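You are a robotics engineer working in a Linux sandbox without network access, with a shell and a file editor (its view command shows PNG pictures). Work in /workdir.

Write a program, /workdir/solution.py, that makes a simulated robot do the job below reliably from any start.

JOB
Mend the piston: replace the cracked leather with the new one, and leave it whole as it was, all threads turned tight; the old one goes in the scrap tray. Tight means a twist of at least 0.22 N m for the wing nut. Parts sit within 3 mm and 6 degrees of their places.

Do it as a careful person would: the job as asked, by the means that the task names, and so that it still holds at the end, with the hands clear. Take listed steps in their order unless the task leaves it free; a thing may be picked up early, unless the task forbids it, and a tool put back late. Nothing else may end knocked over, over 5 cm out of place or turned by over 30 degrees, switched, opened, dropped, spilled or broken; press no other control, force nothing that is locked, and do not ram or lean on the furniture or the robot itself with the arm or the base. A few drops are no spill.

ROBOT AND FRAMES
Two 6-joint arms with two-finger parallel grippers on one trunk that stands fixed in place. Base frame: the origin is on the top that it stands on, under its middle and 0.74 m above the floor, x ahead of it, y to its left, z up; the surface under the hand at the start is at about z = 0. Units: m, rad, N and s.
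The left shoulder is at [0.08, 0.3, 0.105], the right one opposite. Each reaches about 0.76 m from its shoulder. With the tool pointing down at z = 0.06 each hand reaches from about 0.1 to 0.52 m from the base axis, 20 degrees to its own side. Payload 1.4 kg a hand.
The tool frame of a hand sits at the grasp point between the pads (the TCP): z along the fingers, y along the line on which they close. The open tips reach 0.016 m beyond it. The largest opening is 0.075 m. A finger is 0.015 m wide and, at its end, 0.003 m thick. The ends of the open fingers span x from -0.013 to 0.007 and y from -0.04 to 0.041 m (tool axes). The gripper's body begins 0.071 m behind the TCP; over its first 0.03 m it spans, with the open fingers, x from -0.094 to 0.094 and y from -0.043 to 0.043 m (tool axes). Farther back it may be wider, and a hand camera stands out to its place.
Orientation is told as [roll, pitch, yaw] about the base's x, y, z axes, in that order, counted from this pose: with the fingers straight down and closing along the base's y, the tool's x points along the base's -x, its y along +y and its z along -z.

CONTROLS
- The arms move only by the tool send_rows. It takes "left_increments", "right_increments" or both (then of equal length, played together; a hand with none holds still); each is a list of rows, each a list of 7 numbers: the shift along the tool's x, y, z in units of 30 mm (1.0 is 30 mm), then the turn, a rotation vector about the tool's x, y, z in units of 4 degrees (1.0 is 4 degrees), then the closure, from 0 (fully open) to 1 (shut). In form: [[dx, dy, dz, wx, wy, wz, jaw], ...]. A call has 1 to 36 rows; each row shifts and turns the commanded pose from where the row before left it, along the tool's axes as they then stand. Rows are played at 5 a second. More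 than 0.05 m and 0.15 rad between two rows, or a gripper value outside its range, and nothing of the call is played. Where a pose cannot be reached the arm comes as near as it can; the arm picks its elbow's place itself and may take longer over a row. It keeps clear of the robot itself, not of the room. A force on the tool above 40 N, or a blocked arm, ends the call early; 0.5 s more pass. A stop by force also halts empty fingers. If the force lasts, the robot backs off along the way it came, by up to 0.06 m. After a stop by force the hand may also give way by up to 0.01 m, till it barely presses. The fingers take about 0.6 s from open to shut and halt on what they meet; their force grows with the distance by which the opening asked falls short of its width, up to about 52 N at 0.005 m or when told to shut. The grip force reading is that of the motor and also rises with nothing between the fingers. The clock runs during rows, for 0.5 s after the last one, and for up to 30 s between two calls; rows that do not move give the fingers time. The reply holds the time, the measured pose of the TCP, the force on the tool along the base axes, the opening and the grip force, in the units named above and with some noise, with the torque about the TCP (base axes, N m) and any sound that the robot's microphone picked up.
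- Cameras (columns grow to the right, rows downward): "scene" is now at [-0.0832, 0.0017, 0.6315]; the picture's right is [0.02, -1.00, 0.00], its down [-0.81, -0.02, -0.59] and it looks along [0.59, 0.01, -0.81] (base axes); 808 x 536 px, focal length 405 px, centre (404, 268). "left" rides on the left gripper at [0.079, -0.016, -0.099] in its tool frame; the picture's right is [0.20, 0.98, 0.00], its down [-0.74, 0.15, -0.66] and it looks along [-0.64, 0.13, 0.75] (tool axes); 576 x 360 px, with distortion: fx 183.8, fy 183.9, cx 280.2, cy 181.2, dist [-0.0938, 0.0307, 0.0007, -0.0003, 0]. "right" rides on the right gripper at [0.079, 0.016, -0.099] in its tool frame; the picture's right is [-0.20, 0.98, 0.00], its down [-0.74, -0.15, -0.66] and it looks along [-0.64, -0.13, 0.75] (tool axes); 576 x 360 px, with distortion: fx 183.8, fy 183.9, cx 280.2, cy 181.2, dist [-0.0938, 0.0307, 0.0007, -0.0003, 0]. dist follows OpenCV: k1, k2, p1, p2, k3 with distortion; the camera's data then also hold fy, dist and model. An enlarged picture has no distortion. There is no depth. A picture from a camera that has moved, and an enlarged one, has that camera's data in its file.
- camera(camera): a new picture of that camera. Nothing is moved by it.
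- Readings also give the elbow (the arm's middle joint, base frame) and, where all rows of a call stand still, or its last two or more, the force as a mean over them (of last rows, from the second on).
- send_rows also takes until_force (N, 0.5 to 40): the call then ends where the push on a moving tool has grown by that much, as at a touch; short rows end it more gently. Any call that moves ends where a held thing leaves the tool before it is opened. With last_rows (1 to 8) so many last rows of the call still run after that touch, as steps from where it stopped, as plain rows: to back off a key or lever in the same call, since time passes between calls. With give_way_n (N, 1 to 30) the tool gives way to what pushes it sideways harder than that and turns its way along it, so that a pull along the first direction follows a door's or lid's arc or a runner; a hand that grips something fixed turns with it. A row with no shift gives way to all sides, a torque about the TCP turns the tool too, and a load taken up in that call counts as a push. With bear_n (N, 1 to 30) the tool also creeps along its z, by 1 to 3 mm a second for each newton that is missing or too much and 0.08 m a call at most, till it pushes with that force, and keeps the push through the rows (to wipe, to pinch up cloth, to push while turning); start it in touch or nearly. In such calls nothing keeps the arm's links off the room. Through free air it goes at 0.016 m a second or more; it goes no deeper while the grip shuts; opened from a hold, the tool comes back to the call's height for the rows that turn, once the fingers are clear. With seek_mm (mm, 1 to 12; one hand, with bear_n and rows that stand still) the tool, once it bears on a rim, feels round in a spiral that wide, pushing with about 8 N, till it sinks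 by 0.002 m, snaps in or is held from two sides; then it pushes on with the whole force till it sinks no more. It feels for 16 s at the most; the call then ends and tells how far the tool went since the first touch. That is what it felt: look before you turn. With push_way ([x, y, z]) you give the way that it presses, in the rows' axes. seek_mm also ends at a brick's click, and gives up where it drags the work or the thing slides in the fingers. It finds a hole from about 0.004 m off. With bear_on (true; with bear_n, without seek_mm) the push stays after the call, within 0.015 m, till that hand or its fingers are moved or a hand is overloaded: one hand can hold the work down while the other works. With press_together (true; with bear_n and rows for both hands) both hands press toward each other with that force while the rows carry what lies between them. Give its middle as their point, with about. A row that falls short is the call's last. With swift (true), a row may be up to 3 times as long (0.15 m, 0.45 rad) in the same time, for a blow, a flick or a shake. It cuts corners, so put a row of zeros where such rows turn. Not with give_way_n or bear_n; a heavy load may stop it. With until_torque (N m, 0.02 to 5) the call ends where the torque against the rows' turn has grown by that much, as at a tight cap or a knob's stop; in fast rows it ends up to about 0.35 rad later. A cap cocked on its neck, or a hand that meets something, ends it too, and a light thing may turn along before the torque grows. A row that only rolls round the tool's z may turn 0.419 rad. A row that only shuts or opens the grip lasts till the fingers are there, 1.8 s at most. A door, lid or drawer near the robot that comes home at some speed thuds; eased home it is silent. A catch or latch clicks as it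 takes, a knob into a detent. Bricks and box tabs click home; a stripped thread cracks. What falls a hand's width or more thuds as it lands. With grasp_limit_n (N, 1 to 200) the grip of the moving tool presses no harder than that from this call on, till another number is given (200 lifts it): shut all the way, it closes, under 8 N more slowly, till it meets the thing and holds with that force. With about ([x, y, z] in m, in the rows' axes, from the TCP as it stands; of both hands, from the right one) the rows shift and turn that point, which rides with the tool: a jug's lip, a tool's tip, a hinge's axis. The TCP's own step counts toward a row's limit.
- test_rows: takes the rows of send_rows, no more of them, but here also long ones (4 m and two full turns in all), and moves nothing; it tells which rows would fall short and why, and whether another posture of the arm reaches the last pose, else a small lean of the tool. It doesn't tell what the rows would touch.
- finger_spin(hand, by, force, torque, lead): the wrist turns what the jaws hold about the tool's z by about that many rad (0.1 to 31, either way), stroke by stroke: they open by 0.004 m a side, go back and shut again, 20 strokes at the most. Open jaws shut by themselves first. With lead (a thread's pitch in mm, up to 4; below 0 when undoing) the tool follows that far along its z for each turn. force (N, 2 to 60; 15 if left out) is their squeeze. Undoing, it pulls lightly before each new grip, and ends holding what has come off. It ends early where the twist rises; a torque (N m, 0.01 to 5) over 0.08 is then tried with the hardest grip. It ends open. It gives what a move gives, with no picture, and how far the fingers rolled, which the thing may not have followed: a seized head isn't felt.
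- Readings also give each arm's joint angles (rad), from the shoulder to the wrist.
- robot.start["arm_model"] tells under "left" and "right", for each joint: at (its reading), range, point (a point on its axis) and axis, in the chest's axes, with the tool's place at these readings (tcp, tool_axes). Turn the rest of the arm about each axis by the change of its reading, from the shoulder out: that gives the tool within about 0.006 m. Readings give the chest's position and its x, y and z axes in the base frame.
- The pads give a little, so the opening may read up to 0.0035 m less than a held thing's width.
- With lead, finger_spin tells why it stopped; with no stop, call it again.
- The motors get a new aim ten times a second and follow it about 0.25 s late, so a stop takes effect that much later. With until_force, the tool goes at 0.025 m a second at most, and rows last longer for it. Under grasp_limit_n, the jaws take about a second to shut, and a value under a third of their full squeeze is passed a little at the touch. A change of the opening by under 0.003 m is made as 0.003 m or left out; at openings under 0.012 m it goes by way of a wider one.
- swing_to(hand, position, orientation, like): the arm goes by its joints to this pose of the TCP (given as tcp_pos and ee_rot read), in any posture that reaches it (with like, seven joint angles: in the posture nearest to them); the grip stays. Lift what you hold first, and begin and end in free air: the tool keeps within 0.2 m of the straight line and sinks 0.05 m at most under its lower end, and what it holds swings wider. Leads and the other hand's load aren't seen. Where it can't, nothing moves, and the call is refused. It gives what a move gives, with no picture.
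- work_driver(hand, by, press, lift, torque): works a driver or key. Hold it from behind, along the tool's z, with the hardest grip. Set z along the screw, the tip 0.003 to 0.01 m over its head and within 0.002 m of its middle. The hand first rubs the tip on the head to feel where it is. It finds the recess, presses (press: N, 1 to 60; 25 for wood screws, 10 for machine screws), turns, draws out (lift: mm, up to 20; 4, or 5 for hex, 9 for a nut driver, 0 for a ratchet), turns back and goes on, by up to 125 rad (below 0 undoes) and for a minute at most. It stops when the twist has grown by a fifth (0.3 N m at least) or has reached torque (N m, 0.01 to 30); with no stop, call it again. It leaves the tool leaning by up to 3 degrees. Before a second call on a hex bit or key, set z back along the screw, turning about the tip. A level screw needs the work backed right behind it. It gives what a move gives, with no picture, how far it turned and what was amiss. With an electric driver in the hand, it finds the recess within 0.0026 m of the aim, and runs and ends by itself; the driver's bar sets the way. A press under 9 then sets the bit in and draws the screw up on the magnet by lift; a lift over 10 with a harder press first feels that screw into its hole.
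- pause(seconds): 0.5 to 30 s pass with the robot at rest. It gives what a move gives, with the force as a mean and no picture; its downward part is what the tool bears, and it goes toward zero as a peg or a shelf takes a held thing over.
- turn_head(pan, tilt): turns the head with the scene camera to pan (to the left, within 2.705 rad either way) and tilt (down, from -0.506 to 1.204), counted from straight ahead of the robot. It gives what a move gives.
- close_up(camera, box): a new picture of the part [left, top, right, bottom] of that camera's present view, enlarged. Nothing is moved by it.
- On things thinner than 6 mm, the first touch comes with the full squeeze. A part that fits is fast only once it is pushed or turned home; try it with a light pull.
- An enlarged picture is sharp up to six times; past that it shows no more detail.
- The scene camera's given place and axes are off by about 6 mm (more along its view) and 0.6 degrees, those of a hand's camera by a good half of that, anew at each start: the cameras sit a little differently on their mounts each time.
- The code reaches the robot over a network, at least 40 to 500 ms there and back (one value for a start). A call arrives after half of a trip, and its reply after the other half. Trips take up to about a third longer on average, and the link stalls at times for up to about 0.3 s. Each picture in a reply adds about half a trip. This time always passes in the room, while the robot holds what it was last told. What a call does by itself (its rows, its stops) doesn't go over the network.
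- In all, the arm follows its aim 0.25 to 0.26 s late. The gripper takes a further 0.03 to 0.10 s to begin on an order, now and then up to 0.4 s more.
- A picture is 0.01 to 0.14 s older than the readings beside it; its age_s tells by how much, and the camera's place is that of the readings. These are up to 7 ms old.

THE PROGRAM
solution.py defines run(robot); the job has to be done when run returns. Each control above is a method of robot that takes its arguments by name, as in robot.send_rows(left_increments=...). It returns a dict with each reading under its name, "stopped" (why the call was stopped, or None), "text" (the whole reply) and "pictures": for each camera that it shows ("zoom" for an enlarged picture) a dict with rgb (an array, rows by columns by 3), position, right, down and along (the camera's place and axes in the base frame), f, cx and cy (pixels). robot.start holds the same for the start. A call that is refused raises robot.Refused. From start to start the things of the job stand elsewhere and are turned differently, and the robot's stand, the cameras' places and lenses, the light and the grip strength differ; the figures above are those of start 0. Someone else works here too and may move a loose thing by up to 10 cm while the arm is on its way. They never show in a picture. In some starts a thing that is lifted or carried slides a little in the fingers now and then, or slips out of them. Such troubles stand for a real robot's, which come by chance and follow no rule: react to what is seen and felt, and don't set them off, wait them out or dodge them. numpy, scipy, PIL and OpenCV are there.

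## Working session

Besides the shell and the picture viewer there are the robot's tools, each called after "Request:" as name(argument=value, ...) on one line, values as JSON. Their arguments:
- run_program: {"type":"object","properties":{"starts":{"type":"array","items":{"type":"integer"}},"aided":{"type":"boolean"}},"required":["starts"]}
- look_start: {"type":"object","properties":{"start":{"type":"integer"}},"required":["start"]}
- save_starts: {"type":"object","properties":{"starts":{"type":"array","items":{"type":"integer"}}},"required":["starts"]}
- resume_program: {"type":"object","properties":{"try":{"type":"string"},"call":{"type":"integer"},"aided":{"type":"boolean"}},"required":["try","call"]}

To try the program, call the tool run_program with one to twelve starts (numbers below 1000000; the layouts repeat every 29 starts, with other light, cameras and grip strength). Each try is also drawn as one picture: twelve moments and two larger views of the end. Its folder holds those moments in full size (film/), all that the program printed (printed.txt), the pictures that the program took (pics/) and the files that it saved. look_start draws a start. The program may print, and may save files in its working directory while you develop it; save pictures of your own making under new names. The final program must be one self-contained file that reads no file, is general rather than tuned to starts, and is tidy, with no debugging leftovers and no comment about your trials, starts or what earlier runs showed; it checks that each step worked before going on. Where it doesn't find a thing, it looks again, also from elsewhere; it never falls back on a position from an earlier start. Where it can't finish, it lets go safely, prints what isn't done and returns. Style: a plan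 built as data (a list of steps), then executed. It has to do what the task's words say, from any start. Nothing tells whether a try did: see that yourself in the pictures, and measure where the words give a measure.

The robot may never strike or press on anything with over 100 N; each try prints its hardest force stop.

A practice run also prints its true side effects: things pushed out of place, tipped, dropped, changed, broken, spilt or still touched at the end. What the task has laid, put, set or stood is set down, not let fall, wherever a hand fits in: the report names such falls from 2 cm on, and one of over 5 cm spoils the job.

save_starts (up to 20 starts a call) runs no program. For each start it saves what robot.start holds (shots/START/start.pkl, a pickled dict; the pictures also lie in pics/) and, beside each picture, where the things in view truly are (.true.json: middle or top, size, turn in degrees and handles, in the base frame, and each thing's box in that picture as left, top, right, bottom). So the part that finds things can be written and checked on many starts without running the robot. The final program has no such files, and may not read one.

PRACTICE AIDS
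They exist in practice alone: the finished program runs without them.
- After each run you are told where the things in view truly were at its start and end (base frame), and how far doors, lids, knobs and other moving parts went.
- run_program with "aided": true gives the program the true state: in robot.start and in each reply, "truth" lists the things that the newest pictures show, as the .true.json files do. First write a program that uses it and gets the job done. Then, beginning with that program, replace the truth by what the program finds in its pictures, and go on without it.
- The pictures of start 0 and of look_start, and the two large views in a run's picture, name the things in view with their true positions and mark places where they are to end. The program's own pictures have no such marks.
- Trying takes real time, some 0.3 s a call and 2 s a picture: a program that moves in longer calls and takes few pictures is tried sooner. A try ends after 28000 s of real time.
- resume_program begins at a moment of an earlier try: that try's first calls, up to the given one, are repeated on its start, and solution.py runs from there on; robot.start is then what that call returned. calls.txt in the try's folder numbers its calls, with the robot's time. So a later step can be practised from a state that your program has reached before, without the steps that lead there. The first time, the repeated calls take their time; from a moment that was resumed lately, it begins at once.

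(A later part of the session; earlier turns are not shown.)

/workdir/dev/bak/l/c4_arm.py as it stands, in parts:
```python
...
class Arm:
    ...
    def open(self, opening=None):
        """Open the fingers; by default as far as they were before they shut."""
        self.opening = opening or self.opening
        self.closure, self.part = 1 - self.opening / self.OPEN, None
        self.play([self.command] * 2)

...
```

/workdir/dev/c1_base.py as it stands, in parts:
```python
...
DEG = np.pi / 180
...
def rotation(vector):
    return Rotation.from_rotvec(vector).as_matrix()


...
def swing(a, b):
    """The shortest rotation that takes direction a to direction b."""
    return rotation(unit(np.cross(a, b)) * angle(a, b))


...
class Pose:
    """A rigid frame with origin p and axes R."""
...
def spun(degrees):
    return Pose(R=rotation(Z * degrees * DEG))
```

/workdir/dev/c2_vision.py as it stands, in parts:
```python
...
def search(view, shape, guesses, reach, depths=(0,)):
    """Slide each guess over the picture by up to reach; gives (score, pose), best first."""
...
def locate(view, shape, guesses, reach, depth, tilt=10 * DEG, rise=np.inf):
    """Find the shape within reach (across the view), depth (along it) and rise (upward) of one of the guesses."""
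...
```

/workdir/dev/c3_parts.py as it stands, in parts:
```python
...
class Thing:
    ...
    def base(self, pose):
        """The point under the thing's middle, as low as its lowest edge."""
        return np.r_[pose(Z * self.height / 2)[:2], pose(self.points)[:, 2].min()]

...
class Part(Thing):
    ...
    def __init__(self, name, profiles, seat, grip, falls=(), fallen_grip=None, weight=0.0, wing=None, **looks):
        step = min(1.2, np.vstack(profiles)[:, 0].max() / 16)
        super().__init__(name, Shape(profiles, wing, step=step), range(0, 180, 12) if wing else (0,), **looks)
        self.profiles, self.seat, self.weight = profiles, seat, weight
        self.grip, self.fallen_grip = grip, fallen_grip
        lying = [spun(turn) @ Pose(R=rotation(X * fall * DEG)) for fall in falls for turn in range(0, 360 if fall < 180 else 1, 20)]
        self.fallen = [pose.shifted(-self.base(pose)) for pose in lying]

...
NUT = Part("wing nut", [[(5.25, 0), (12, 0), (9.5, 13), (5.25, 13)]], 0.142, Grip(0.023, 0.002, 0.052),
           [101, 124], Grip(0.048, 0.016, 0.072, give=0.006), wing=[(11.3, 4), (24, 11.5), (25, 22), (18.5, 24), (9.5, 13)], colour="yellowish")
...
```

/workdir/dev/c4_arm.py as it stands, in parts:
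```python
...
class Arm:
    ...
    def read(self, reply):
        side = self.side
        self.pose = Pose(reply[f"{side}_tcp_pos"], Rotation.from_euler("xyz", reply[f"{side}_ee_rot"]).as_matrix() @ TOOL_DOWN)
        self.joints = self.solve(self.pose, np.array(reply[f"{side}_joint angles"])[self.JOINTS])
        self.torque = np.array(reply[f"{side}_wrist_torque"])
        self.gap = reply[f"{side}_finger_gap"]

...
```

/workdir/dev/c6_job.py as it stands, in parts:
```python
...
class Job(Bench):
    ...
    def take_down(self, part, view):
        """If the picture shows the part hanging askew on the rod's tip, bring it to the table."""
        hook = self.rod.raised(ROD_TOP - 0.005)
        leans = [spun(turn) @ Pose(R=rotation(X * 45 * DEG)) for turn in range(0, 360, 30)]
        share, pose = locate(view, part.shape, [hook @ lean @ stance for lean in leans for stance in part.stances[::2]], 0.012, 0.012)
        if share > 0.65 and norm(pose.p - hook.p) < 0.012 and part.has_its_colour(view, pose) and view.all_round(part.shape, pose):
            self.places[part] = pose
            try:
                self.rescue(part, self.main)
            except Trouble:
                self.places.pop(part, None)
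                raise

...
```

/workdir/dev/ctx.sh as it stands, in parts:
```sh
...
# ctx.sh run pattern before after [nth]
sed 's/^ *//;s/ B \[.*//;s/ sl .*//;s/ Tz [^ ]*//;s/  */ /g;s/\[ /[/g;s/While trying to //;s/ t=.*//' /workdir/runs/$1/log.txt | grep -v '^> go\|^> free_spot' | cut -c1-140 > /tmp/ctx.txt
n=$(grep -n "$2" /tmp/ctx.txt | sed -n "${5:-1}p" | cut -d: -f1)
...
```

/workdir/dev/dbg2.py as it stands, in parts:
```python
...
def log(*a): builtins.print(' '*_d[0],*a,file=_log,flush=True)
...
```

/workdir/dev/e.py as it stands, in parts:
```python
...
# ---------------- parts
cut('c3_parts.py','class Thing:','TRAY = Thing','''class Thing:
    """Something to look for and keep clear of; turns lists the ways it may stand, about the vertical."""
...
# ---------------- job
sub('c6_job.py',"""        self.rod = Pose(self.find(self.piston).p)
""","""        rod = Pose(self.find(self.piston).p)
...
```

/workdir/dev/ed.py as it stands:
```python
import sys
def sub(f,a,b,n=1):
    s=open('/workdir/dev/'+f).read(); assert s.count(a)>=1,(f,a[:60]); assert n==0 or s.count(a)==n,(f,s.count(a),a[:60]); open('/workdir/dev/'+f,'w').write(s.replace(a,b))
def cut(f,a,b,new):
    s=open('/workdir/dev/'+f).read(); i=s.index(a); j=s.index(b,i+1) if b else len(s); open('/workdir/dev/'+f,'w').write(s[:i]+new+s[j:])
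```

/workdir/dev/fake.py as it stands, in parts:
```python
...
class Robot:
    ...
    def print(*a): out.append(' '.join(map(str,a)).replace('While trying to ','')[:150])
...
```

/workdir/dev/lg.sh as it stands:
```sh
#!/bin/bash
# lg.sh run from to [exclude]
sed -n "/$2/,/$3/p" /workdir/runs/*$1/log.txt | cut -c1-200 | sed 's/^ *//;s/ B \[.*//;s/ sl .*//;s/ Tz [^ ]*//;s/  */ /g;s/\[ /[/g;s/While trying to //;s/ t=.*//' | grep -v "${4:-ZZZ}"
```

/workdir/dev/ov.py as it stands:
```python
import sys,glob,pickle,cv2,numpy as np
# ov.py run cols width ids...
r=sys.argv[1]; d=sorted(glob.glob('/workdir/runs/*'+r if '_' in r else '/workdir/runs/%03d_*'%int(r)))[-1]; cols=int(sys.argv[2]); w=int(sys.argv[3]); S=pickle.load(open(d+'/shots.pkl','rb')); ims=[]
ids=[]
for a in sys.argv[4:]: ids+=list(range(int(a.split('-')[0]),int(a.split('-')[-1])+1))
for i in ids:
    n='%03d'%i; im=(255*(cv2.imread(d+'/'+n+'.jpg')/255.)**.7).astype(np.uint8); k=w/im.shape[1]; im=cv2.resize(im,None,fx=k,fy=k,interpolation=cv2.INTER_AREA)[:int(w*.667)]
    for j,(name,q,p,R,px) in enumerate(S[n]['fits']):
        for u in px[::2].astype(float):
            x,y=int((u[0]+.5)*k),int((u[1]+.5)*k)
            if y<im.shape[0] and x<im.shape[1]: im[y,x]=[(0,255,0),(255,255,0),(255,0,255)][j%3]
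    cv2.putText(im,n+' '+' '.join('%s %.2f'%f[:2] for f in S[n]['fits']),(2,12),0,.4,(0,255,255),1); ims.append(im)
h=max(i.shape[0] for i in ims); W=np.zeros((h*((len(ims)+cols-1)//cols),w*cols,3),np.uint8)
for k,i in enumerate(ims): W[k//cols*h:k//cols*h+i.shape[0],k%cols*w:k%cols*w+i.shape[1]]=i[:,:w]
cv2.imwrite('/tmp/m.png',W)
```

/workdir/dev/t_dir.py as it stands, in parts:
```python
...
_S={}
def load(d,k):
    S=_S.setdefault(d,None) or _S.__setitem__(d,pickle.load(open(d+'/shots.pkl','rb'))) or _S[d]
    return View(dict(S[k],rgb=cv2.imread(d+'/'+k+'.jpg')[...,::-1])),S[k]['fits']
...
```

```bash
cd /workdir/dev; ./lg.sh 071_start318 "> fit valve disc" "cannot be got" "> go\|^mv" | uniq | cut -c1-100 | awk '/> pick_up/{c++; next} {if(c)print "  (pick_up x" c ")"; c=0; print}' | head -70
```

```text
> fit valve disc
  (pick_up x1)
> rescue valve disc left
  (pick_up x20)
> rake left valve disc
see 108 disc 0.75 at [431.5 146.7 24.8] d [7.5 4.6 9.1] ax [-20.2 -10.7]
see 109 disc 0.81 at [431.7 146. 23.9] d [0.2 -1. -0.6] ax [-0.4 -1.9]
see 110 disc 0.80 at [430.8 148. 25.9] d [-3.1 30.4 -33.5] ax [-3.5 4.3]
> rescue valve disc left
  (pick_up x120)
> rake left valve disc
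see 111 disc 0.82 at [433.1 147.7 23.4] d [-0.3 -0.9 -3.2] ax [-0.4 -1.2]
see 112 disc 0.73 at [432.7 147.6 23.4] d [-0.1 -0.2 0.3] ax [1.2 0.6]
see 113 disc 0.90 at [431.8 147.1 25.1] d [-2.8 30.8 -31.2] ax [3.9 -0.7]
> rescue valve disc left
  (pick_up x120)
> rake left valve disc
see 114 disc 0.71 at [433.1 149.2 24.8] d [-1.3 1.7 -1.4] ax [0.2 -0.9]
see 115 disc 0.80 at [433. 149.1 24.9] d [0.1 -0.1 0.1] ax [-0.8 -1.9]
see 116 disc 0.82 at [431.7 148.2 25.6] d [-1.3 27.8 -33.3] ax [-3.5 4.5]
> rescue valve disc left
  (pick_up x120)
> rake left valve disc
see 117 disc 0.75 at [433.9 148. 23.4] d [-0.2 -0.6 -3.1] ax [0.4 -0.1]
see 118 disc 0.72 at [433.5 147.5 23.1] d [0.1 -0.7 0.2] ax [-0. -0.3]
see 119 disc 0.91 at [432.1 147.5 24.8] d [-3.2 31.3 -30.5] ax [4.6 -1.1]
> rescue valve disc left
  (pick_up x120)
> rake left valve disc
see 120 disc 0.70 at [433.6 149.6 24.7] d [-1. 1.9 -1.5] ax [0.4 -0.9]
see 121 disc 0.81 at [433.7 149.1 24.5] d [0.3 -0.4 -0.2] ax [-0.7 -2. ]
see 122 disc 0.83 at [432.3 148.8 25.5] d [-0.9 28.4 -33.2] ax [-4.4 5.1]
> rescue valve disc left
  (pick_up x120)
> rake left valve disc
see 123 disc 0.79 at [434. 148.4 22.8] d [-0.5 -1.3 -2.9] ax [0.1 -0.1]
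see 124 disc 0.72 at [434.1 148.2 23.3] d [0.4 0.2 0.2] ax [0.2 -0.4]
see 125 disc 0.88 at [434.3 147.6 24.7] d [-2.1 31.7 -31.8] ax [-0.2 1. ]
> rescue valve disc left
  (pick_up x120)
> rake left valve disc
see 126 disc 0.86 at [435.5 148.7 21.3] d [-2.2 -0.9 -2.9] ax [3.9 -0.3]
see 127 disc 0.75 at [434.6 149. 21.5] d [-0.5 -0.1 0.8] ax [-0.9 -1.4]
see 128 disc 0.81 at [438.1 149.6 19.8] d [33.1 3.1 -34.3] ax [3.3 2.3]
> rescue valve disc left
  (pick_up x120)
> rake left valve disc
see 129 disc 0.83 at [435.9 146.4 21.7] d [2.4 -1.9 3.2] ax [2.5 -0.7]
see 130 disc 0.77 at [434.3 145.3 22.4] d [0.3 -1. 1.7] ax [0.3 -1. ]
see 131 disc 0.87 at [437.8 148. 21.8] d [35.4 5.5 -30.2] ax [-1.7 2.2]
!!! fit the valve disc: the valve disc cannot be got into the hand.
> fit valve disc
> rescue valve disc left
  (pick_up x120)
> rake left valve disc
see 132 disc 0.78 at [434.3 145.8 21.8] d [0.1 -3. 2.8] ax [-1.8 -0.5]
see 133 disc 0.69 at [434.5 146.4 22.6] d [0. 1. 0.3] ax [1. -2.3]
see 134 disc 0.91 at [435.1 148.2 23.2] d [19.3 20.9 -35.8] ax [0.7 1.6]
> rescue valve disc left
  (pick_up x120)
> rake left valve disc
see 135 disc 0.77 at [436.6 148.4 19.7] d [-1. -1.5 -3.4] ax [2.1 -0.9]
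see 136 disc 0.77 at [435.2 149.1 20.9] d [-0.7 0.6 1.7] ax [-0.3 -1.8]
see 137 disc 0.87 at [437.6 150.9 20.6] d [35.7 3.8 -29.3] ax [-0.7 2.8]
> rescue valve disc left
  (pick_up x120)
> rake left valve disc
see 138 disc 0.89 at [437. 145.9 21.8] d [4.1 -2.7 1.8] ax [-0.9 1.3]
see 139 disc 0.72 at [436. 144.5 21.4] d [0.4 -1.5 0.6] ax [0.4 -0.5]
see 140 disc 0.89 at [438.4 147.4 21.7] d [34.4 6.8 -29.4] ax [1.2 1.4]
```

View /tmp/e.png

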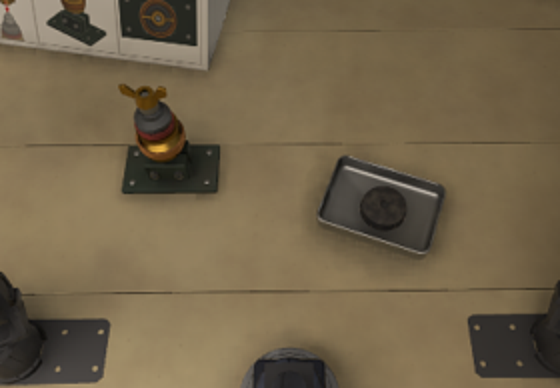

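```bash
cd /workdir/dev; python3 ov.py 071_start315 4 330 025 026 027 031 032 033 034 035; grep "see 0[1-5][0-9] nut" /workdir/runs/071_start315/log.txt | awk '{printf "%s:%s ",$2,$4}'
```

```text
016:0.85 017:0.87 018:0.86 019:0.88 020:0.65 021:0.83 022:0.86 023:0.85 024:0.83 025:0.64 026:0.64 027:0.62 029:0.88 030:0.87 031:0.93 032:0.63 034:0.92 035:0.89 036:0.93 037:0.63 039:0.86 040:0.86 041:0.90 042:0.64 043:0.87 044:0.87 045:0.85 046:0.89 047:0.88 048:0.88 049:0.82 050:0.83 
```

View /tmp/m.png

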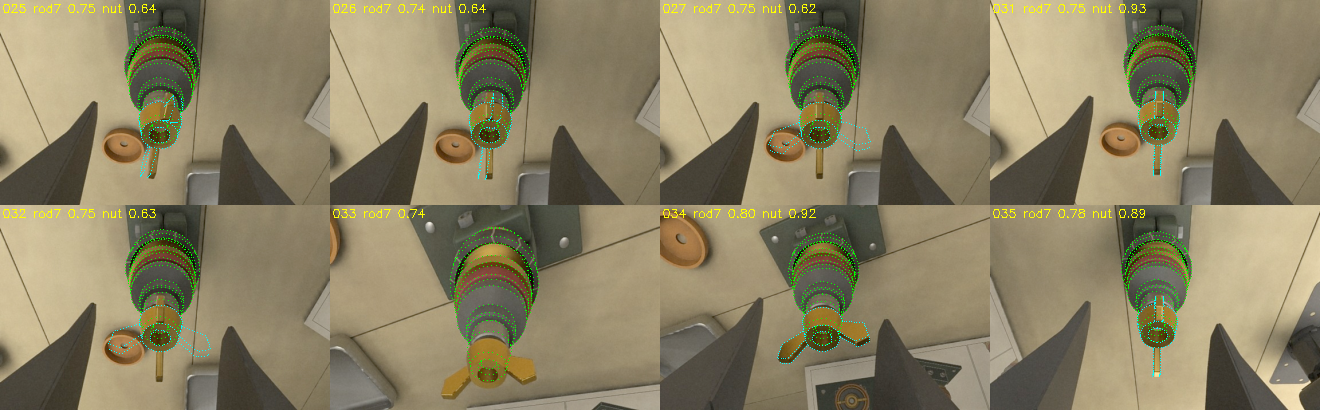

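```bash
cd /workdir/dev; cat > t_nut.py <<'EOF'
from t_dir import *
import time,collections,t_dir
def fit(v,p,R,step):
    t=time.time(); base=Pose(p+np.random.normal(size=3)*.0006,swing(Z,R[:,2])@rotation(Z*np.random.random()*7))
    q,pose=locate(v,NUT.shape,[base@spun(t) for t in range(0,180,step)],.004,0,3*DEG)
    return q,np.degrees(np.arctan2(pose.R[1,0],pose.R[0,0]))%180,time.time()-t
cases=[]
for f in sorted(glob.glob('/workdir/runs/0[4-7]*/log.txt')):
    ls=open(f).read().split('\n')
    for i,l in enumerate(ls):
        m=re.search(r'see (\d+) nut ([\d.]+)',l)
        if m and any('> grasp_nut' in x for x in ls[i-3:i]): cases.append((f[:-8],m[1],float(m[2])))
q=np.array([c[2] for c in cases]); print(len(q),np.histogram(q,[0,.5,.6,.65,.7,.75,.8,1])[0])
low=[c for c in cases if c[2]<.7][int(sys.argv[1])::2]; low=low[::max(1,len(low)//22)]; out=[]
for d,k,q in low:
    v,fits=load(d,k); _,_,p,R,_=[x for x in fits if x[0]=='nut'][0]; r=[fit(v,p,R,s) for s in (12,6,4,3)]; out.append([x[0] for x in r]+[x[2] for x in r])
    print(d[-12:],k,q,'%3.0f'%(np.degrees(np.arctan2(R[1,0],R[0,0]))%180),*['| %.2f %3.0f'%x[:2] for x in r],flush=True); t_dir._S.clear()
print(np.mean(out,0))
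EOF
(OMP_NUM_THREADS=1 timeout 570 python3 t_nut.py 0 > /tmp/a.txt 2>&1 &) ; OMP_NUM_THREADS=1 timeout 570 python3 t_nut.py 1; sleep 10; tail -1 /tmp/a.txt
```

```text
1442 [   0    4   13    7   12   64 1342]
045_start132 192 0.58  30 | 0.75  41 | 0.74  41 | 0.75  41 | 0.75  41
045_start141 024 0.68  68 | 0.83  78 | 0.83  78 | 0.83  78 | 0.83  78
046_start173 171 0.57 144 | 0.81  40 | 0.81  40 | 0.81  40 | 0.80  40
047_start177 020 0.65  99 | 0.84  89 | 0.84  89 | 0.84  89 | 0.84  89
047_start198 026 0.64  94 | 0.87  79 | 0.88  79 | 0.88  79 | 0.88  79
048_start203 022 0.6 102 | 0.59  79 | 0.77  90 | 0.76  90 | 0.77  90
055_start231 278 0.64  31 | 0.83  41 | 0.83  41 | 0.83  41 | 0.83  41
055_start235 020 0.62  99 | 0.62 100 | 0.83  90 | 0.82  90 | 0.83  90
071_start315 020 0.65  68 | 0.81  78 | 0.82  78 | 0.81  78 | 0.81  78
071_start315 026 0.64  78 | 0.89  88 | 0.89  88 | 0.89  88 | 0.88  88
071_start315 032 0.63 176 | 0.89  88 | 0.88  88 | 0.89  88 | 0.89  88
071_start315 042 0.64  79 | 0.83  88 | 0.83  88 | 0.84  88 | 0.83  88
[0.8  0.83 0.83 0.83 0.7  0.77 0.89 0.99]
[0.82 0.86 0.86 0.86 0.54 0.67 0.75 0.85]
```

```bash
cd /workdir/dev; python3 - <<'EOF'
from ed import *
sub('c3_parts.py','range(0, 180, 12) if wing','range(0, 180, 6) if wing')
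sub('c6_job.py','part.stances[::2]','part.stances[::4]')
EOF
./lg.sh 071_start308 "leather slipped from the fingers" "> fit new" "ZZZ" | awk '/> pick_up/{c++; next} {if(c)print "  (pick_up x" c ")"; c=0; print}' | cut -c1-100 | grep -v "rod[12]" | head -75
```

```text
!!! put the cracked leather in the scrap tray: the cracked leather slipped from the fingers.
> recover
mv l 3 P[271 139 191] err [0.6 9.7 -4.7] 2.9 F [-0.7 1.1 -1.5] gap 24.1
> scrap
> go left P[282 150 221]
mv l 9 P[282 150 221] err [1.7 13.2 -5.5] 3.1 F [-1.5 -0.3 -2.2] gap 24.1
> sits cracked leather .
see 074 old 0.77 at [295.9 150.2 69.7] d [0.2 -0.2 -0.4] ax [-0.3 0.2]
< sits .
> lift_off cracked leather
> go left P[282 149 201]
mv l 8 P[282 149 201] err [-0.9 5.1 -4.1] 2.0 F [0.4 0. 1.8] gap 24.1
mv l 7 P[271 128 179] err [-1. 2.6 -1.2] 0.6 F [1.6 -0.5 0.2] gap 24.1
mv l 9 P[273 128 98] err [-0.4 -8.1 2.9] 1.9 F [-1.1 -2.9 2.1] gap 23.8
mv l 2 P[270 129 92] err [2.8 -8.8 7.1] 2.5 F [0.1 -4.5 3.4] gap 23.7
mv l 2 P[270 129 92] err [2.3 -8.7 4.8] 2.3 F [-1.6 -3.9 3.2] gap 23.5
shut gap 4.2 32.7
shut gap 4.2 32.9
mv l 22 P[270 128 199] err [-1.5 12.1 -6. ] 3.6 F [-0.9 1.2 -2.8] gap 3.9
> park left right
> free_spot left right
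< free_spot P[178 -111 18]
> go left P[178 -111 53]
!!! put the cracked leather in the scrap tray: the hand met something.
> recover
mv l 2 P[183 -93 62] err [4.5 15.3 -8.7] 3.8 F [-0.3 -0.5 -1.5] gap 3.9
> scrap
> park left right
> free_spot left right
< free_spot P[186 -120 18]
> go left P[186 -120 53]
!!! put the cracked leather in the scrap tray: the hand met something.
> recover
mv l 3 P[193 -103 61] err [5.1 14. -4.4] 3.8 F [0. -0.7 -1.2] gap 3.9
> scrap
> park left right
> free_spot left right
< free_spot P[176 -124 18]
> go left P[176 -124 53]
!!! put the cracked leather in the scrap tray: the hand met something.
> recover
mv l 3 P[185 -107 62] err [7.2 14.6 -9.5] 3.7 F [-0.3 0.8 -1.3] gap 3.9
> scrap
> park left right
> free_spot left right
< free_spot P[229 -102 18]
> go left P[229 -102 53]
mv l 10 P[229 -102 53] err [8.7 15.2 -2.5] 3.7 F [-1.5 3. -1.3] gap 3.9
> set_down left P[229 -102 18]
mv l 5 P[229 -102 36] err [0.8 12.6 -3.5] 3.0 F [0.1 -0.5 1.2] gap 3.9
mv l 3 P[229 -102 33] err [4.7 7.4 1.3] 1.9 F [-0.8 0.9 0.1] gap 3.9
mv l 2 P[229 -102 30] err [1.8 6.7 1.7] 2.0 F [0.3 -2. 3.2] gap 3.9
mv l 1 P[230 -95 32] err [1.8 6. 0. ] 1.6 F [0.6 0.3 0.1] gap 3.9
mv l 1 P[232 -90 36] err [1.2 7.1 -3.2] 1.9 F [-0.5 1.6 -1.2] gap 3.9
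mv l 5 P[233 -83 76] err [2.2 6.5 -4.8] 2.1 F [0.1 0.2 -1.1] gap 23.9
see 080 old 0.80 at [246.2 -60.2 11.6] d [0.4 7. -3.9] ax [-2. 3.5]
  (pick_up x1)
> go left P[250 389 160]
mv l 29 P[250 389 160] err [-10.3 3.4 -4.6] 3.0 F [1.4 0.2 0.3] gap 23.9
> go right P[262 -81 79]
mv r 18 P[262 -81 79] err [-1.4 -2. -3.2] 1.0 F [0.7 0.9 0.4] gap 24.3
see 081 old 0.87 at [245.6 -31.8 17.4] d [-9.5 26.6 6.4] ax [0.8 -4.6]
> go right P[262 -54 54]
mv r 5 P[262 -54 54] err [0.6 1.9 1.6] 0.3 F [0.2 0. 0.9] gap 24.3
see 082 old 0.68 at [243.3 -32.9 17.3] d [-1.9 -1.7 0.1] ax [0.2 -0.2]
mv r 5 P[259 -55 35] err [0.5 0.4 0.6] 0.3 F [-0.9 0.1 0.4] gap 24.3
see 083 old 0.65 at [242.8 -34.9 17.6] d [0.2 -2. 0.5] ax [0. 0.1]
mv r 1 P[259 -57 36] err [1.1 1.7 0.2] 0.4 F [0.2 1.2 1.9] gap 24.3
see 084 old 0.63 at [243.2 -35.7 18. ] d [0.6 -0.7 0.4] ax [-0. 0.]
mv r 1 P[259 -58 36] err [-0.3 0.6 -0.3] 0.4 F [0.5 0.5 -0.2] gap 24.3
see 085 old 0.63 at [243. -35.6 18. ] d [-0.2 0.1 -0. ] ax [-0.1 0. ]
shut gap 3.9 32.1
mv r 7 P[258 -57 71] err [0.1 -0.3 -1. ] 0.4 F [-0.2 0.2 -1.6] gap 3.9
> go right P[354 -129 109]
mv r 9 P[354 -129 109] err [-0.5 -0.7 1.1] 0.8 F [-1.4 -1.7 -0.7] gap 3.9
```

```bash
cd /workdir/runs/071_start308; n=$(grep -n "DROP lift_off valve seat" log.txt | cut -d: -f1); sed -n "$((n-3)),$((n+130))p" log.txt | grep -v "see \|> go\|free_spot\|sits" | sed 's/^ *//;s/ Tz [^ ]*//;s/  */ /g;s/\[ /[/g' | cut -c1-170 | head -64; grep -c swing_to calls.txt; grep swing_to calls.txt
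```

```text
shut gap 46.7 53.9
shut gap 46.7 54.3
mv l 11 P[287 148 159] err [1.2 0.2 2. ] 0.7 F [-1.2 1.9 -3.8] gap 46.7 sl 0.49
DROP lift_off valve seat in the cracked leather P[292 146 127]
mv l 1 P[287 148 164] err [1.5 -0.9 2.9] 0.8 F [-1.5 0.8 -0.5] gap 62.7 sl 0.43
mv l 12 P[286 148 218] err [3.8 1. -49. ] 7.1 F [0.4 1.8 -35.8] gap 9.2 sl 0.28
!!! While trying to pull the cracked leather off the valve seat: the valve seat in the cracked leather is not seen in the hand.
> recover t=444/562
> strip t=450/565
mv l 3 P[282 146 218] err [3.3 -3.2 1.6] 1.1 F [0.3 0.5 0.8] gap 72.4 sl 0.25 B [0 7 -7 0 0 1] [3 5 11 6 5 5]
> lift_off valve seat in the cracked leather t=452/569
mv l 4 P[283 146 198] err [1.5 -1.4 -1.9] 0.4 F [2. -1.8 1.1] gap 72.4 sl 0.23 B [1 0 -5 1 1 0] [3 6 12 5 5 6]
mv l 9 P[291 150 113] err [-0.4 -0.3 0.8] 0.4 F [1.7 -1. 2. ] gap 72.4 sl 0.33 B [-1 -3 0 -5 -1 -1] [4 8 13 7 5 6]
mv l 1 P[287 149 106] err [0.2 0.1 0. ] 0.4 F [1.6 -1.2 0.1] gap 72.4 sl 0.66 B [-2 -3 0 -4 -3 -4] [4 8 13 6 5 5]
mv l 1 P[286 148 106] err [-0.1 -0.8 0.6] 0.4 F [-0.7 0.6 -1.5] gap 72.4 sl 0.66 B [-1 0 -1 -2 0 -3] [4 7 13 7 6 5]
shut gap 47.1 53.6
shut gap 47.1 54.6
mv l 23 P[286 149 218] err [2.7 -0.9 3.6] 1.2 F [-1.6 2.4 -4.2] gap 47.1 sl 0.26
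> set_aside valve seat t=472/593
> park left left t=472/593
mv l 25 P[159 477 67] err [0.8 1.9 0.7] 0.8 F [-0.9 0.1 -1.1] gap 47.1 sl 0.25 B [-4 1 -1 1 -5 -8] [5 7 13 6 5 4]
> set_down left P[162 473 32] t=480/601
mv l 4 P[162 473 50] err [-0.9 -0.4 -0.3] 0.2 F [-0.5 -0.4 -1.2] gap 47.1 sl 0.64
mv l 1 P[162 473 47] err [-0.6 -0.1 -0.4] 0.3 F [-0.3 -0.2 -1.1] gap 47.1 sl 0.65
mv l 1 P[162 473 44] err [0. -0.7 -0.2] 0.4 F [-0.2 0.2 -1.2] gap 47.1 sl 0.64
mv l 1 P[162 473 41] err [-1. 0.1 0.2] 0.1 F [0.7 1. -0.9] gap 47.1 sl 0.63
mv l 1 P[162 473 38] err [-0.3 -0. 0.7] 0.3 F [0. 0.3 -1.6] gap 47.1 sl 0.62
mv l 1 P[162 473 35] err [-0.2 -0.3 2.8] 0.3 F [-1.3 0.2 3. ] gap 47.1 sl 0.61
mv l 2 P[162 473 32] err [-0.2 -0.3 5.7] 0.3 F [-0.2 -1.1 6.7] gap 47.1 sl 0.61
mv l 1 P[162 473 38] err [-0.5 0.3 0.4] 0.1 F [0. 0. -1.1] gap 47.1 sl 0.62
mv l 6 P[162 473 94] err [-0.6 -1.2 0.9] 0.1 F [-0.1 -0.1 -1.1] gap 72.0 sl 0.56
> scrap t=492/612
mv l 21 P[281 145 219] err [-0.8 -1.1 1.5] 0.5 F [-0.9 1.4 -1.6] gap 72.0 sl 0.17 B [-6 3 0 2 -4 -9] [4 8 13 6 4 4]
> lift_off cracked leather t=498/617
mv l 8 P[282 147 199] err [-0.4 2.1 -1.5] 0.6 F [1.6 -1.1 1.1] gap 24.1 sl 0.15 B [-2 2 -1 -2 -1 -6] [3 9 12 7 3 3]
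mv l 6 P[270 129 179] err [-0.8 0.6 0.2] 0.4 F [1.8 0.5 1.3] gap 24.1 sl 0.35 B [-1 3 0 -4 1 -2] [3 8 13 8 4 4]
mv l 9 P[272 129 98] err [-1.3 -7. 2.8] 1.5 F [-1.3 -1.8 2.6] gap 23.9 sl 0.68 B [-6 1 5 -1 12 -7] [5 8 14 7 3 3]
mv l 2 P[270 129 92] err [1.5 -7.7 5.2] 2.2 F [-0.5 -4.8 3.1] gap 23.7 sl 0.71 B [-9 5 6 13 23 -6] [6 6 14 6 4 3]
mv l 1 P[271 129 91] err [0.5 -7. 5. ] 1.9 F [-3.2 -2. 0.8] gap 23.7 sl 0.69 B [-10 6 12 19 37 -7] [6 7 13 7 5 3]
shut gap 3.9 32.9
shut gap 3.9 32.8
mv l 15 P[271 129 169] err [3. 1.6 -5.4] 1.4 F [0. -0.6 -3.3] gap 3.9 sl 0.72
DROP lift_off cracked leather P[290 150 144]
mv l 1 P[270 129 174] err [0.2 8.8 -6.7] 2.7 F [-0.8 -0.2 -0.9] gap 19.9 sl 0.67
!!! While trying to put the cracked leather in the scrap tray: the cracked leather slipped from the fingers.
> recover t=523/640
mv l 3 P[271 139 191] err [0.6 9.7 -4.7] 2.9 F [-0.7 1.1 -1.5] gap 24.1 sl 0.62
> scrap t=526/641
mv l 9 P[282 150 221] err [1.7 13.2 -5.5] 3.1 F [-1.5 -0.3 -2.2] gap 24.1 sl 0.22 B [1 5 3 10 22 -2] [5 6 14 6 7 2]
> lift_off cracked leather t=529/645
mv l 8 P[282 149 201] err [-0.9 5.1 -4.1] 2.0 F [0.4 0. 1.8] gap 24.1 sl 0.15 B [0 0 -1 2 9 3] [4 7 13 7 5 3]
mv l 7 P[271 128 179] err [-1. 2.6 -1.2] 0.6 F [1.6 -0.5 0.2] gap 24.1 sl 0.33 B [-1 3 -4 -1 4 1] [4 7 12 8 4 2]
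mv l 9 P[273 128 98] err [-0.4 -8.1 2.9] 1.9 F [-1.1 -2.9 2.1] gap 23.8 sl 0.67 B [-4 0 1 6 19 -2] [5 5 13 7 3 4]
mv l 2 P[270 129 92] err [2.8 -8.8 7.1] 2.5 F [0.1 -4.5 3.4] gap 23.7 sl 0.71 B [-5 2 7 20 32 -4] [6 4 14 6 4 4]
mv l 2 P[270 129 92] err [2.3 -8.7 4.8] 2.3 F [-1.6 -3.9 3.2] gap 23.5 sl 0.69 B [-8 3 9 35 44 -3] [7 5 15 7 5 4]
shut gap 4.2 32.7
shut gap 4.2 32.9
mv l 22 P[270 128 199] err [-1.5 12.1 -6. ] 3.6 F [-0.9 1.2 -2.8] gap 3.9 sl 0.56
> park left right t=552/669
!!! While trying to put the cracked leather in the scrap tray: the hand met something.
> recover t=558/675
mv l 2 P[183 -93 62] err [4.5 15.3 -8.7] 3.8 F [-0.3 -0.5 -1.5] gap 3.9 sl 1.07
> scrap t=560/677
> park left right t=560/677
6
214 450.5 s swing_to
264 526.8 s swing_to
284 561.0 s swing_to
288 569.7 s swing_to
292 579.3 s swing_to
392 742.0 s swing_to
```

```bash
cd /workdir/dev; wc -l c*.py; cat b.sh; grep -n "met something" -n c*.py
```

```text
  101 c1_base.py
  294 c2_vision.py
  133 c3_parts.py
  257 c4_arm.py
  227 c5_bench.py
  694 c6_job.py
   17 cap.py
   23 cov.py
   13 cov2.py
   11 cov3.py
   15 cov4.py
 1785 total
#!/bin/bash
cd /workdir/dev; cat c[1-9]_*.py "$@" > ../solution.py; python3 -m py_compile ../solution.py
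c4_arm.py:200:                raise Stopped("the hand met something")
```

```bash
cd /workdir/dev; cat c4_arm.py
```

```text
# ---------------------------------------------------------------- moving

def hand_axes(heading, tilt=0.0, up=Z):
    """Tool axes with the fingers down, leaning toward the heading, and the camera behind them."""
    return swing(Z, up) @ rotation(Z * heading) @ rotation(-Y * tilt) @ TOOL_DOWN


def gripping(pose, grip, heading):
    """The tool's pose for this grip on a part at this pose; its upper end counts as its top."""
    R = hand_axes(heading, grip.tilt, pose.axis)
    return Pose(pose([0, 0, grip.tips]) - R @ (TIP + Y * grip.aside), R)


class Arm:
    """One arm with its gripper and hand camera. All poses are in the frame of its own readings."""
    JOINTS = [0, 1, 3, 4, 5, 6]
    FRICTION = np.array([6, 10, 11, 8, 6, 4]) * 1e-3    # how far each joint trails its command, rad
    STIFFNESS = np.array([80, 80, 80, 10, 10, 10])      # N m per rad
    OPEN = 0.075
    FINGER = np.array([(1, 2, 9, 6), (-3, 7, -8, 11), (-6, 16, -30, 19), (-8, 28, -58, 29)]) * MM
    BODY = np.array([(x, y, -78, 10) for x in np.linspace(-88, 88, 14) for y in np.linspace(-37, 37, 6)]
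                    + [(x, y, -94, 18) for x in np.linspace(-78, 78, 6) for y in (-27, 27)] + [(0, 0, -130, 40), (0, 0, -170, 40)]) * MM
    LEAN = 36       # degrees that the hand can tilt at the table, with its body clear of it

    def __init__(self, robot, side, hints):
        self.robot, self.side, self.hints = robot, side, hints
        start = robot.start
        model, chest = start["arm_model"][side], np.array(start["chest position"])
        self.rest, self.range = np.array(model["at"])[self.JOINTS], np.array(model["range"])[self.JOINTS]
        self.pivots, self.axes = np.array(model["point"])[self.JOINTS] + chest, unit(np.array(model["axis"])[self.JOINTS])
        self.rest_pose = Pose(model["tcp"] + chest, Rotation.from_matrix(np.array(model["tool_axes"]).T).as_matrix())
        self.base = self.pivots[0] * [1, 1, 0]
        self.outward = np.sign(self.base[1])
        self.other = None
        self.barred = []                # poses that could not be reached
        self.part = self.held = None    # what it holds, and that part's pose in the tool's frame
        self.square = False             # that part was seen to sit in the fingers as its own grip has it
        self.read(start)
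        self.command, self.adrift, self.aside = self.pose, False, False
        self.bias, self.friction, self.way = np.zeros(6), self.FRICTION, np.zeros(6)
        self.closure, self.opening = 0.0, self.OPEN
        self.camera = Camera(robot, side)
        self.mount = self.pose.inverse() @ self.camera.whole.camera
        self.mount_error = np.zeros(3)

    def read(self, reply):
        side = self.side
        self.pose = Pose(reply[f"{side}_tcp_pos"], Rotation.from_euler("xyz", reply[f"{side}_ee_rot"]).as_matrix() @ TOOL_DOWN)
        self.joints = self.solve(self.pose, np.array(reply[f"{side}_joint angles"])[self.JOINTS])
        self.torque = np.array(reply[f"{side}_wrist_torque"])
        self.gap = reply[f"{side}_finger_gap"]

    def zoom(self, points, margin):
        self.camera.whole.camera = self.pose @ self.mount.shifted(self.mount_error)
        self.camera.shift = self.pose.R @ self.mount_error
        return self.camera.zoom(points, margin)

    def bearing(self, point):
        return float(np.arctan2(*(point - self.base)[1::-1]))

    def forward(self, joints):
        """The tool's pose at these joint angles, its Jacobian, and the joints' places."""
        frame, pivots, axes = Pose(), [], []
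        turns = Rotation.from_rotvec(self.axes * (joints - self.rest)[:, None]).as_matrix()
        for pivot, axis, turn in zip(self.pivots, self.axes, turns):
            pivots.append(frame(pivot))
            axes.append(frame.R @ axis)
            frame = frame @ Pose(pivot - turn @ pivot, turn)
        pose = frame @ self.rest_pose
        return pose, np.c_[np.cross(axes, pose.p - np.array(pivots)), axes].T, pivots

    def solve(self, pose, joints=None):
        """The joint angles for a pose, near the given ones; NaN where there are none."""
        if joints is None:
            joints = self.rest + np.eye(6)[0] * self.axes[0, 2] * self.bearing(pose([0, 0, -0.1]))
        for _ in range(25):
            now, jacobian, _ = self.forward(joints)
            error = np.r_[pose.p - now.p, rotvec(pose.R @ now.R.T)]
            if norm(error) < 1e-5:
                return joints
            step = np.linalg.solve(jacobian.T @ jacobian + 1e-6 * np.eye(6), jacobian.T @ error)
            joints = joints + step / max(1, abs(step).max() / 0.4)
        return joints * np.nan

    def sag(self, joints):
        """The lead that the joints need to bear what the hand holds."""
        if not self.part:
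            return np.zeros(6)
        pose, jacobian, _ = self.forward(joints)
        return jacobian.T @ np.r_[Z, np.cross(pose.R @ TIP, Z)] * self.part.weight / self.STIFFNESS

    def slack(self, joints):
        """How far the joint that is nearest to its end stays from it."""
        if np.isnan(joints).any():
            return -1.0
        joints = joints + self.sag(joints)
        return float(np.minimum(joints - self.range[:, 0], self.range[:, 1] - joints).min())

    def within_reach(self, pose):
        """The pose, leant outward about the fingertips as far as the wrist needs it."""
        axis = unit(np.cross(pose.p - self.base, Z))
        for lean in np.r_[0:10, 10:50:4] * DEG:
            leant = pose.turned(rotation(axis * lean), pose(TIP / 2))
            if self.slack(self.solve(leant)) > 0.03:
                return leant
        raise Trouble("a pose is out of reach")

    def placing(self, frame, heading):
        """The tool's pose that stands the held part on the frame, with that end up which faces the hand."""
        held = self.held if self.held.axis[2] < 0 else self.part.flipped(self.held)
        R = hand_axes(heading, 0, frame.axis)
        R = swing(R @ held.axis, frame.axis) @ R
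        return Pose(frame.p - R @ held.p, R)

    def resting(self, spot):
        """Tool poses that rest the held part on the spot, as nearly upright as the hand can get it."""
        axis = self.held.axis * (-np.sign(self.held.axis[2]) if self.part is OLD else 1)
        tilt = max(np.arange(-self.LEAN, self.LEAN + 1) * DEG, key=lambda tilt: (hand_axes(0, tilt) @ axis)[2])
        R = hand_axes(0, tilt)
        stands = angle(R @ axis, Z) < 12 * DEG
        R = swing(R @ axis, Z) @ R if stands else R
        turns = (0, 15, -15, 45, -45) if stands and tilt > -5 * DEG else (90, -90, 75, -75)
        axes = [Pose(R=rotation(Z * (self.bearing(spot) + turn * DEG)) @ R) for turn in turns]
        return [pose.shifted(spot - self.part.base(pose @ self.held)) for pose in axes]

    def bulk(self, joints, gap):
        """Balls that cover the hand with what it holds, the forearm, and the upper arm."""
        pose, _, pivots = self.forward(joints)
        finger = self.FINGER + [0, gap / 2, 0, 0]
        hand = np.vstack([finger, finger * [1, -1, 1, 1], self.BODY, [*self.mount.p, 0.024]]
                         + ([self.part.bulk_at(self.held)[::3]] if self.part else []))
        return (np.c_[pose(hand[:, :3]), hand[:, 3]], balls([*np.linspace(pivots[2], pivots[3], 6), pivots[4]], 0.04),
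                balls(np.linspace(pivots[1], pivots[2], 10), 0.048))

    def room(self, joints, gap, obstacles, floor=0.0, lenience=1):
        """How far the arm stays from the obstacles, from itself and from the table.

        The upper arm's balls are generous; an overlap with them is divided by the lenience."""
        hand, forearm, upper_arm = self.bulk(joints, gap)
        own, fold = np.vstack([hand, forearm]), clearance(hand, upper_arm)
        return min(clearance(own, obstacles), max(fold, fold / lenience), float((own[:, 2] - own[:, 3]).min()) - floor)

    def play(self, commands, **options):
        """Play commanded poses as rows."""
        poses = [self.command]
        for command in commands:
            start = poses[-1]
            n = int(max(norm(command.p - start.p) / 0.048, norm(rotvec(start.R.T @ command.R)) / 0.148)) + 1
            poses += [start.toward(command, k / n) for k in range(1, n + 1)]
        for first in range(0, len(poses) - 1, 36):
            batch = poses[first:first + 37]
            steps = [a.inverse() @ b for a, b in zip(batch, batch[1:])]
            rows = [[float(v) for v in (*step.p / 0.03, *rotvec(step.R) / (4 * DEG), self.closure)] for step in steps]
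            reply = self.robot.send_rows(**{f"{self.side}_increments": rows}, **options)
            self.read(reply)
            self.other.read(reply)
            self.command, short = batch[-1], "out of reach" in reply["text"] and np.abs(rows)[:, :6].max() > 1e-6
            trouble = reply["stopped"] or short and "the arm fell short"
            if short or trouble and "force" in trouble:
                self.barred.append(batch[-1])
            if trouble:
                self.lose_command()
                self.other.lose_command()
            if self.part and self.gap < min(0.4 * self.part.grip.width, 0.006):
                trouble = f"the {self.part.name} slipped from the fingers"
                self.hints[self.part], self.part = self.pose.p, None
            if trouble:
                raise Stopped(trouble)

    def lose_command(self):
        """The robot may have taken the measured pose for its command, as it does after a stop."""
        self.command, self.adrift = self.pose, True

    def resync(self):
        """After a stop, give the command a known pose again. The hand has to be in free air."""
        if self.adrift:
            pose, like = self.pose, np.zeros(7)
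            like[self.JOINTS] = self.joints
            with suppress(self.robot.Refused):
                self.read(self.robot.swing_to(hand=self.side, position=pose.p.tolist(), like=like.tolist(),
                                              orientation=Rotation.from_matrix(pose.R @ TOOL_DOWN).as_euler("xyz").tolist()))
                self.command, self.adrift = pose, False

    def follow(self, path, free=False):
        """Go through the joint angles, leading each joint by its friction and its load.

        If the hand is free, touching nothing, the error that is left corrects these leads."""
        commands, last = [], self.joints
        for joints in path:
            moving = abs(joints - last) > 7e-4
            self.way, last = np.where(moving, np.sign(joints - last), self.way), np.where(moving, joints, last)
            aim = joints + self.sag(joints) + self.bias + self.friction * self.way
            commands.append(self.forward(np.clip(aim, self.range[:, 0] + 0.002, self.range[:, 1] - 0.002))[0])
        self.play(commands + commands[-1:])
        if free:
            goal = self.forward(path[-1])[0]
            if norm(goal(TIP) - self.pose(TIP)) > (0.02 if self.part else 0.016):
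                self.barred.append(goal)
                self.adrift = True
                raise Stopped("the hand met something")
            error = np.nan_to_num(path[-1] - self.joints)
            self.bias = np.clip(self.bias + 0.6 * np.clip(error, -0.025, 0.025), -0.045, 0.045)
            self.friction = np.clip(self.friction + 0.25 * np.clip(error, -0.005, 0.005) * self.way, 0.4 * self.FRICTION, 1.8 * self.FRICTION)

    def line(self, goals, joints, step=0.02):
        """Joint angles along straight lines through the goals."""
        path, start = [], self.forward(joints)[0]
        for goal in goals:
            n = int(max(norm(goal.p - start.p) / step, norm(rotvec(start.R.T @ goal.R)) / 0.14)) + 1
            for k in range(1, n + 1):
                joints = self.solve(start.toward(goal, k / n), joints)
                if self.slack(joints) < -0.1:
                    raise Trouble("a pose is out of reach")
                path.append(joints)
            start = goal
        return path

    def move(self, *goals, step=0.005, free=False):
        self.follow(self.line(goals, self.joints, step), free)

    def relax(self):
        """Stop pressing on whatever the hand touches."""
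        self.way = np.zeros(6)
        self.move(self.pose)

    def sweep(self, joints, goal):
        """Joint angles that change evenly, from the given ones to those of a pose."""
        last = self.solve(goal)
        if self.slack(last) < 0:
            raise Trouble("a pose is out of reach")
        n = int(max(norm(goal.p - self.forward(joints)[0].p) / 0.02, abs(last - joints).max() / 0.1)) + 1
        return list(np.linspace(joints, last, n + 1)[1:])

    def route(self, goal, height, out, straight):
        """Joint angles that rise to the height and move out, straight or turning the hand, swing over and sink to the goal."""
        def over(pose):
            shift = Z * max(height - pose.p[2], 0) + rotation(Z * self.bearing(pose.p)) @ X * out
            return self.within_reach(pose.shifted(shift)) if shift.any() else pose

        first, last = over(self.pose if straight else Pose(self.pose.p, goal.R)), over(goal)
        path = self.line([first], self.joints) if straight else self.sweep(self.joints, first)
        path += self.sweep(path[-1], last)
        return path + self.line([goal], path[-1])

    def open_fingers(self, opening=None):
        """Open the fingers; by default as far as they were before they shut."""
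        self.opening = opening or self.opening
        self.closure, self.part = 1 - self.opening / self.OPEN, None
        self.play([self.command] * 2)

    def shut(self, grip):
        self.closure = 1.0
        self.play([self.command] * 2, grasp_limit_n=grip.force)
        if abs(self.gap - grip.width) > grip.give:
            raise Trouble("the fingers did not close on the part")
```

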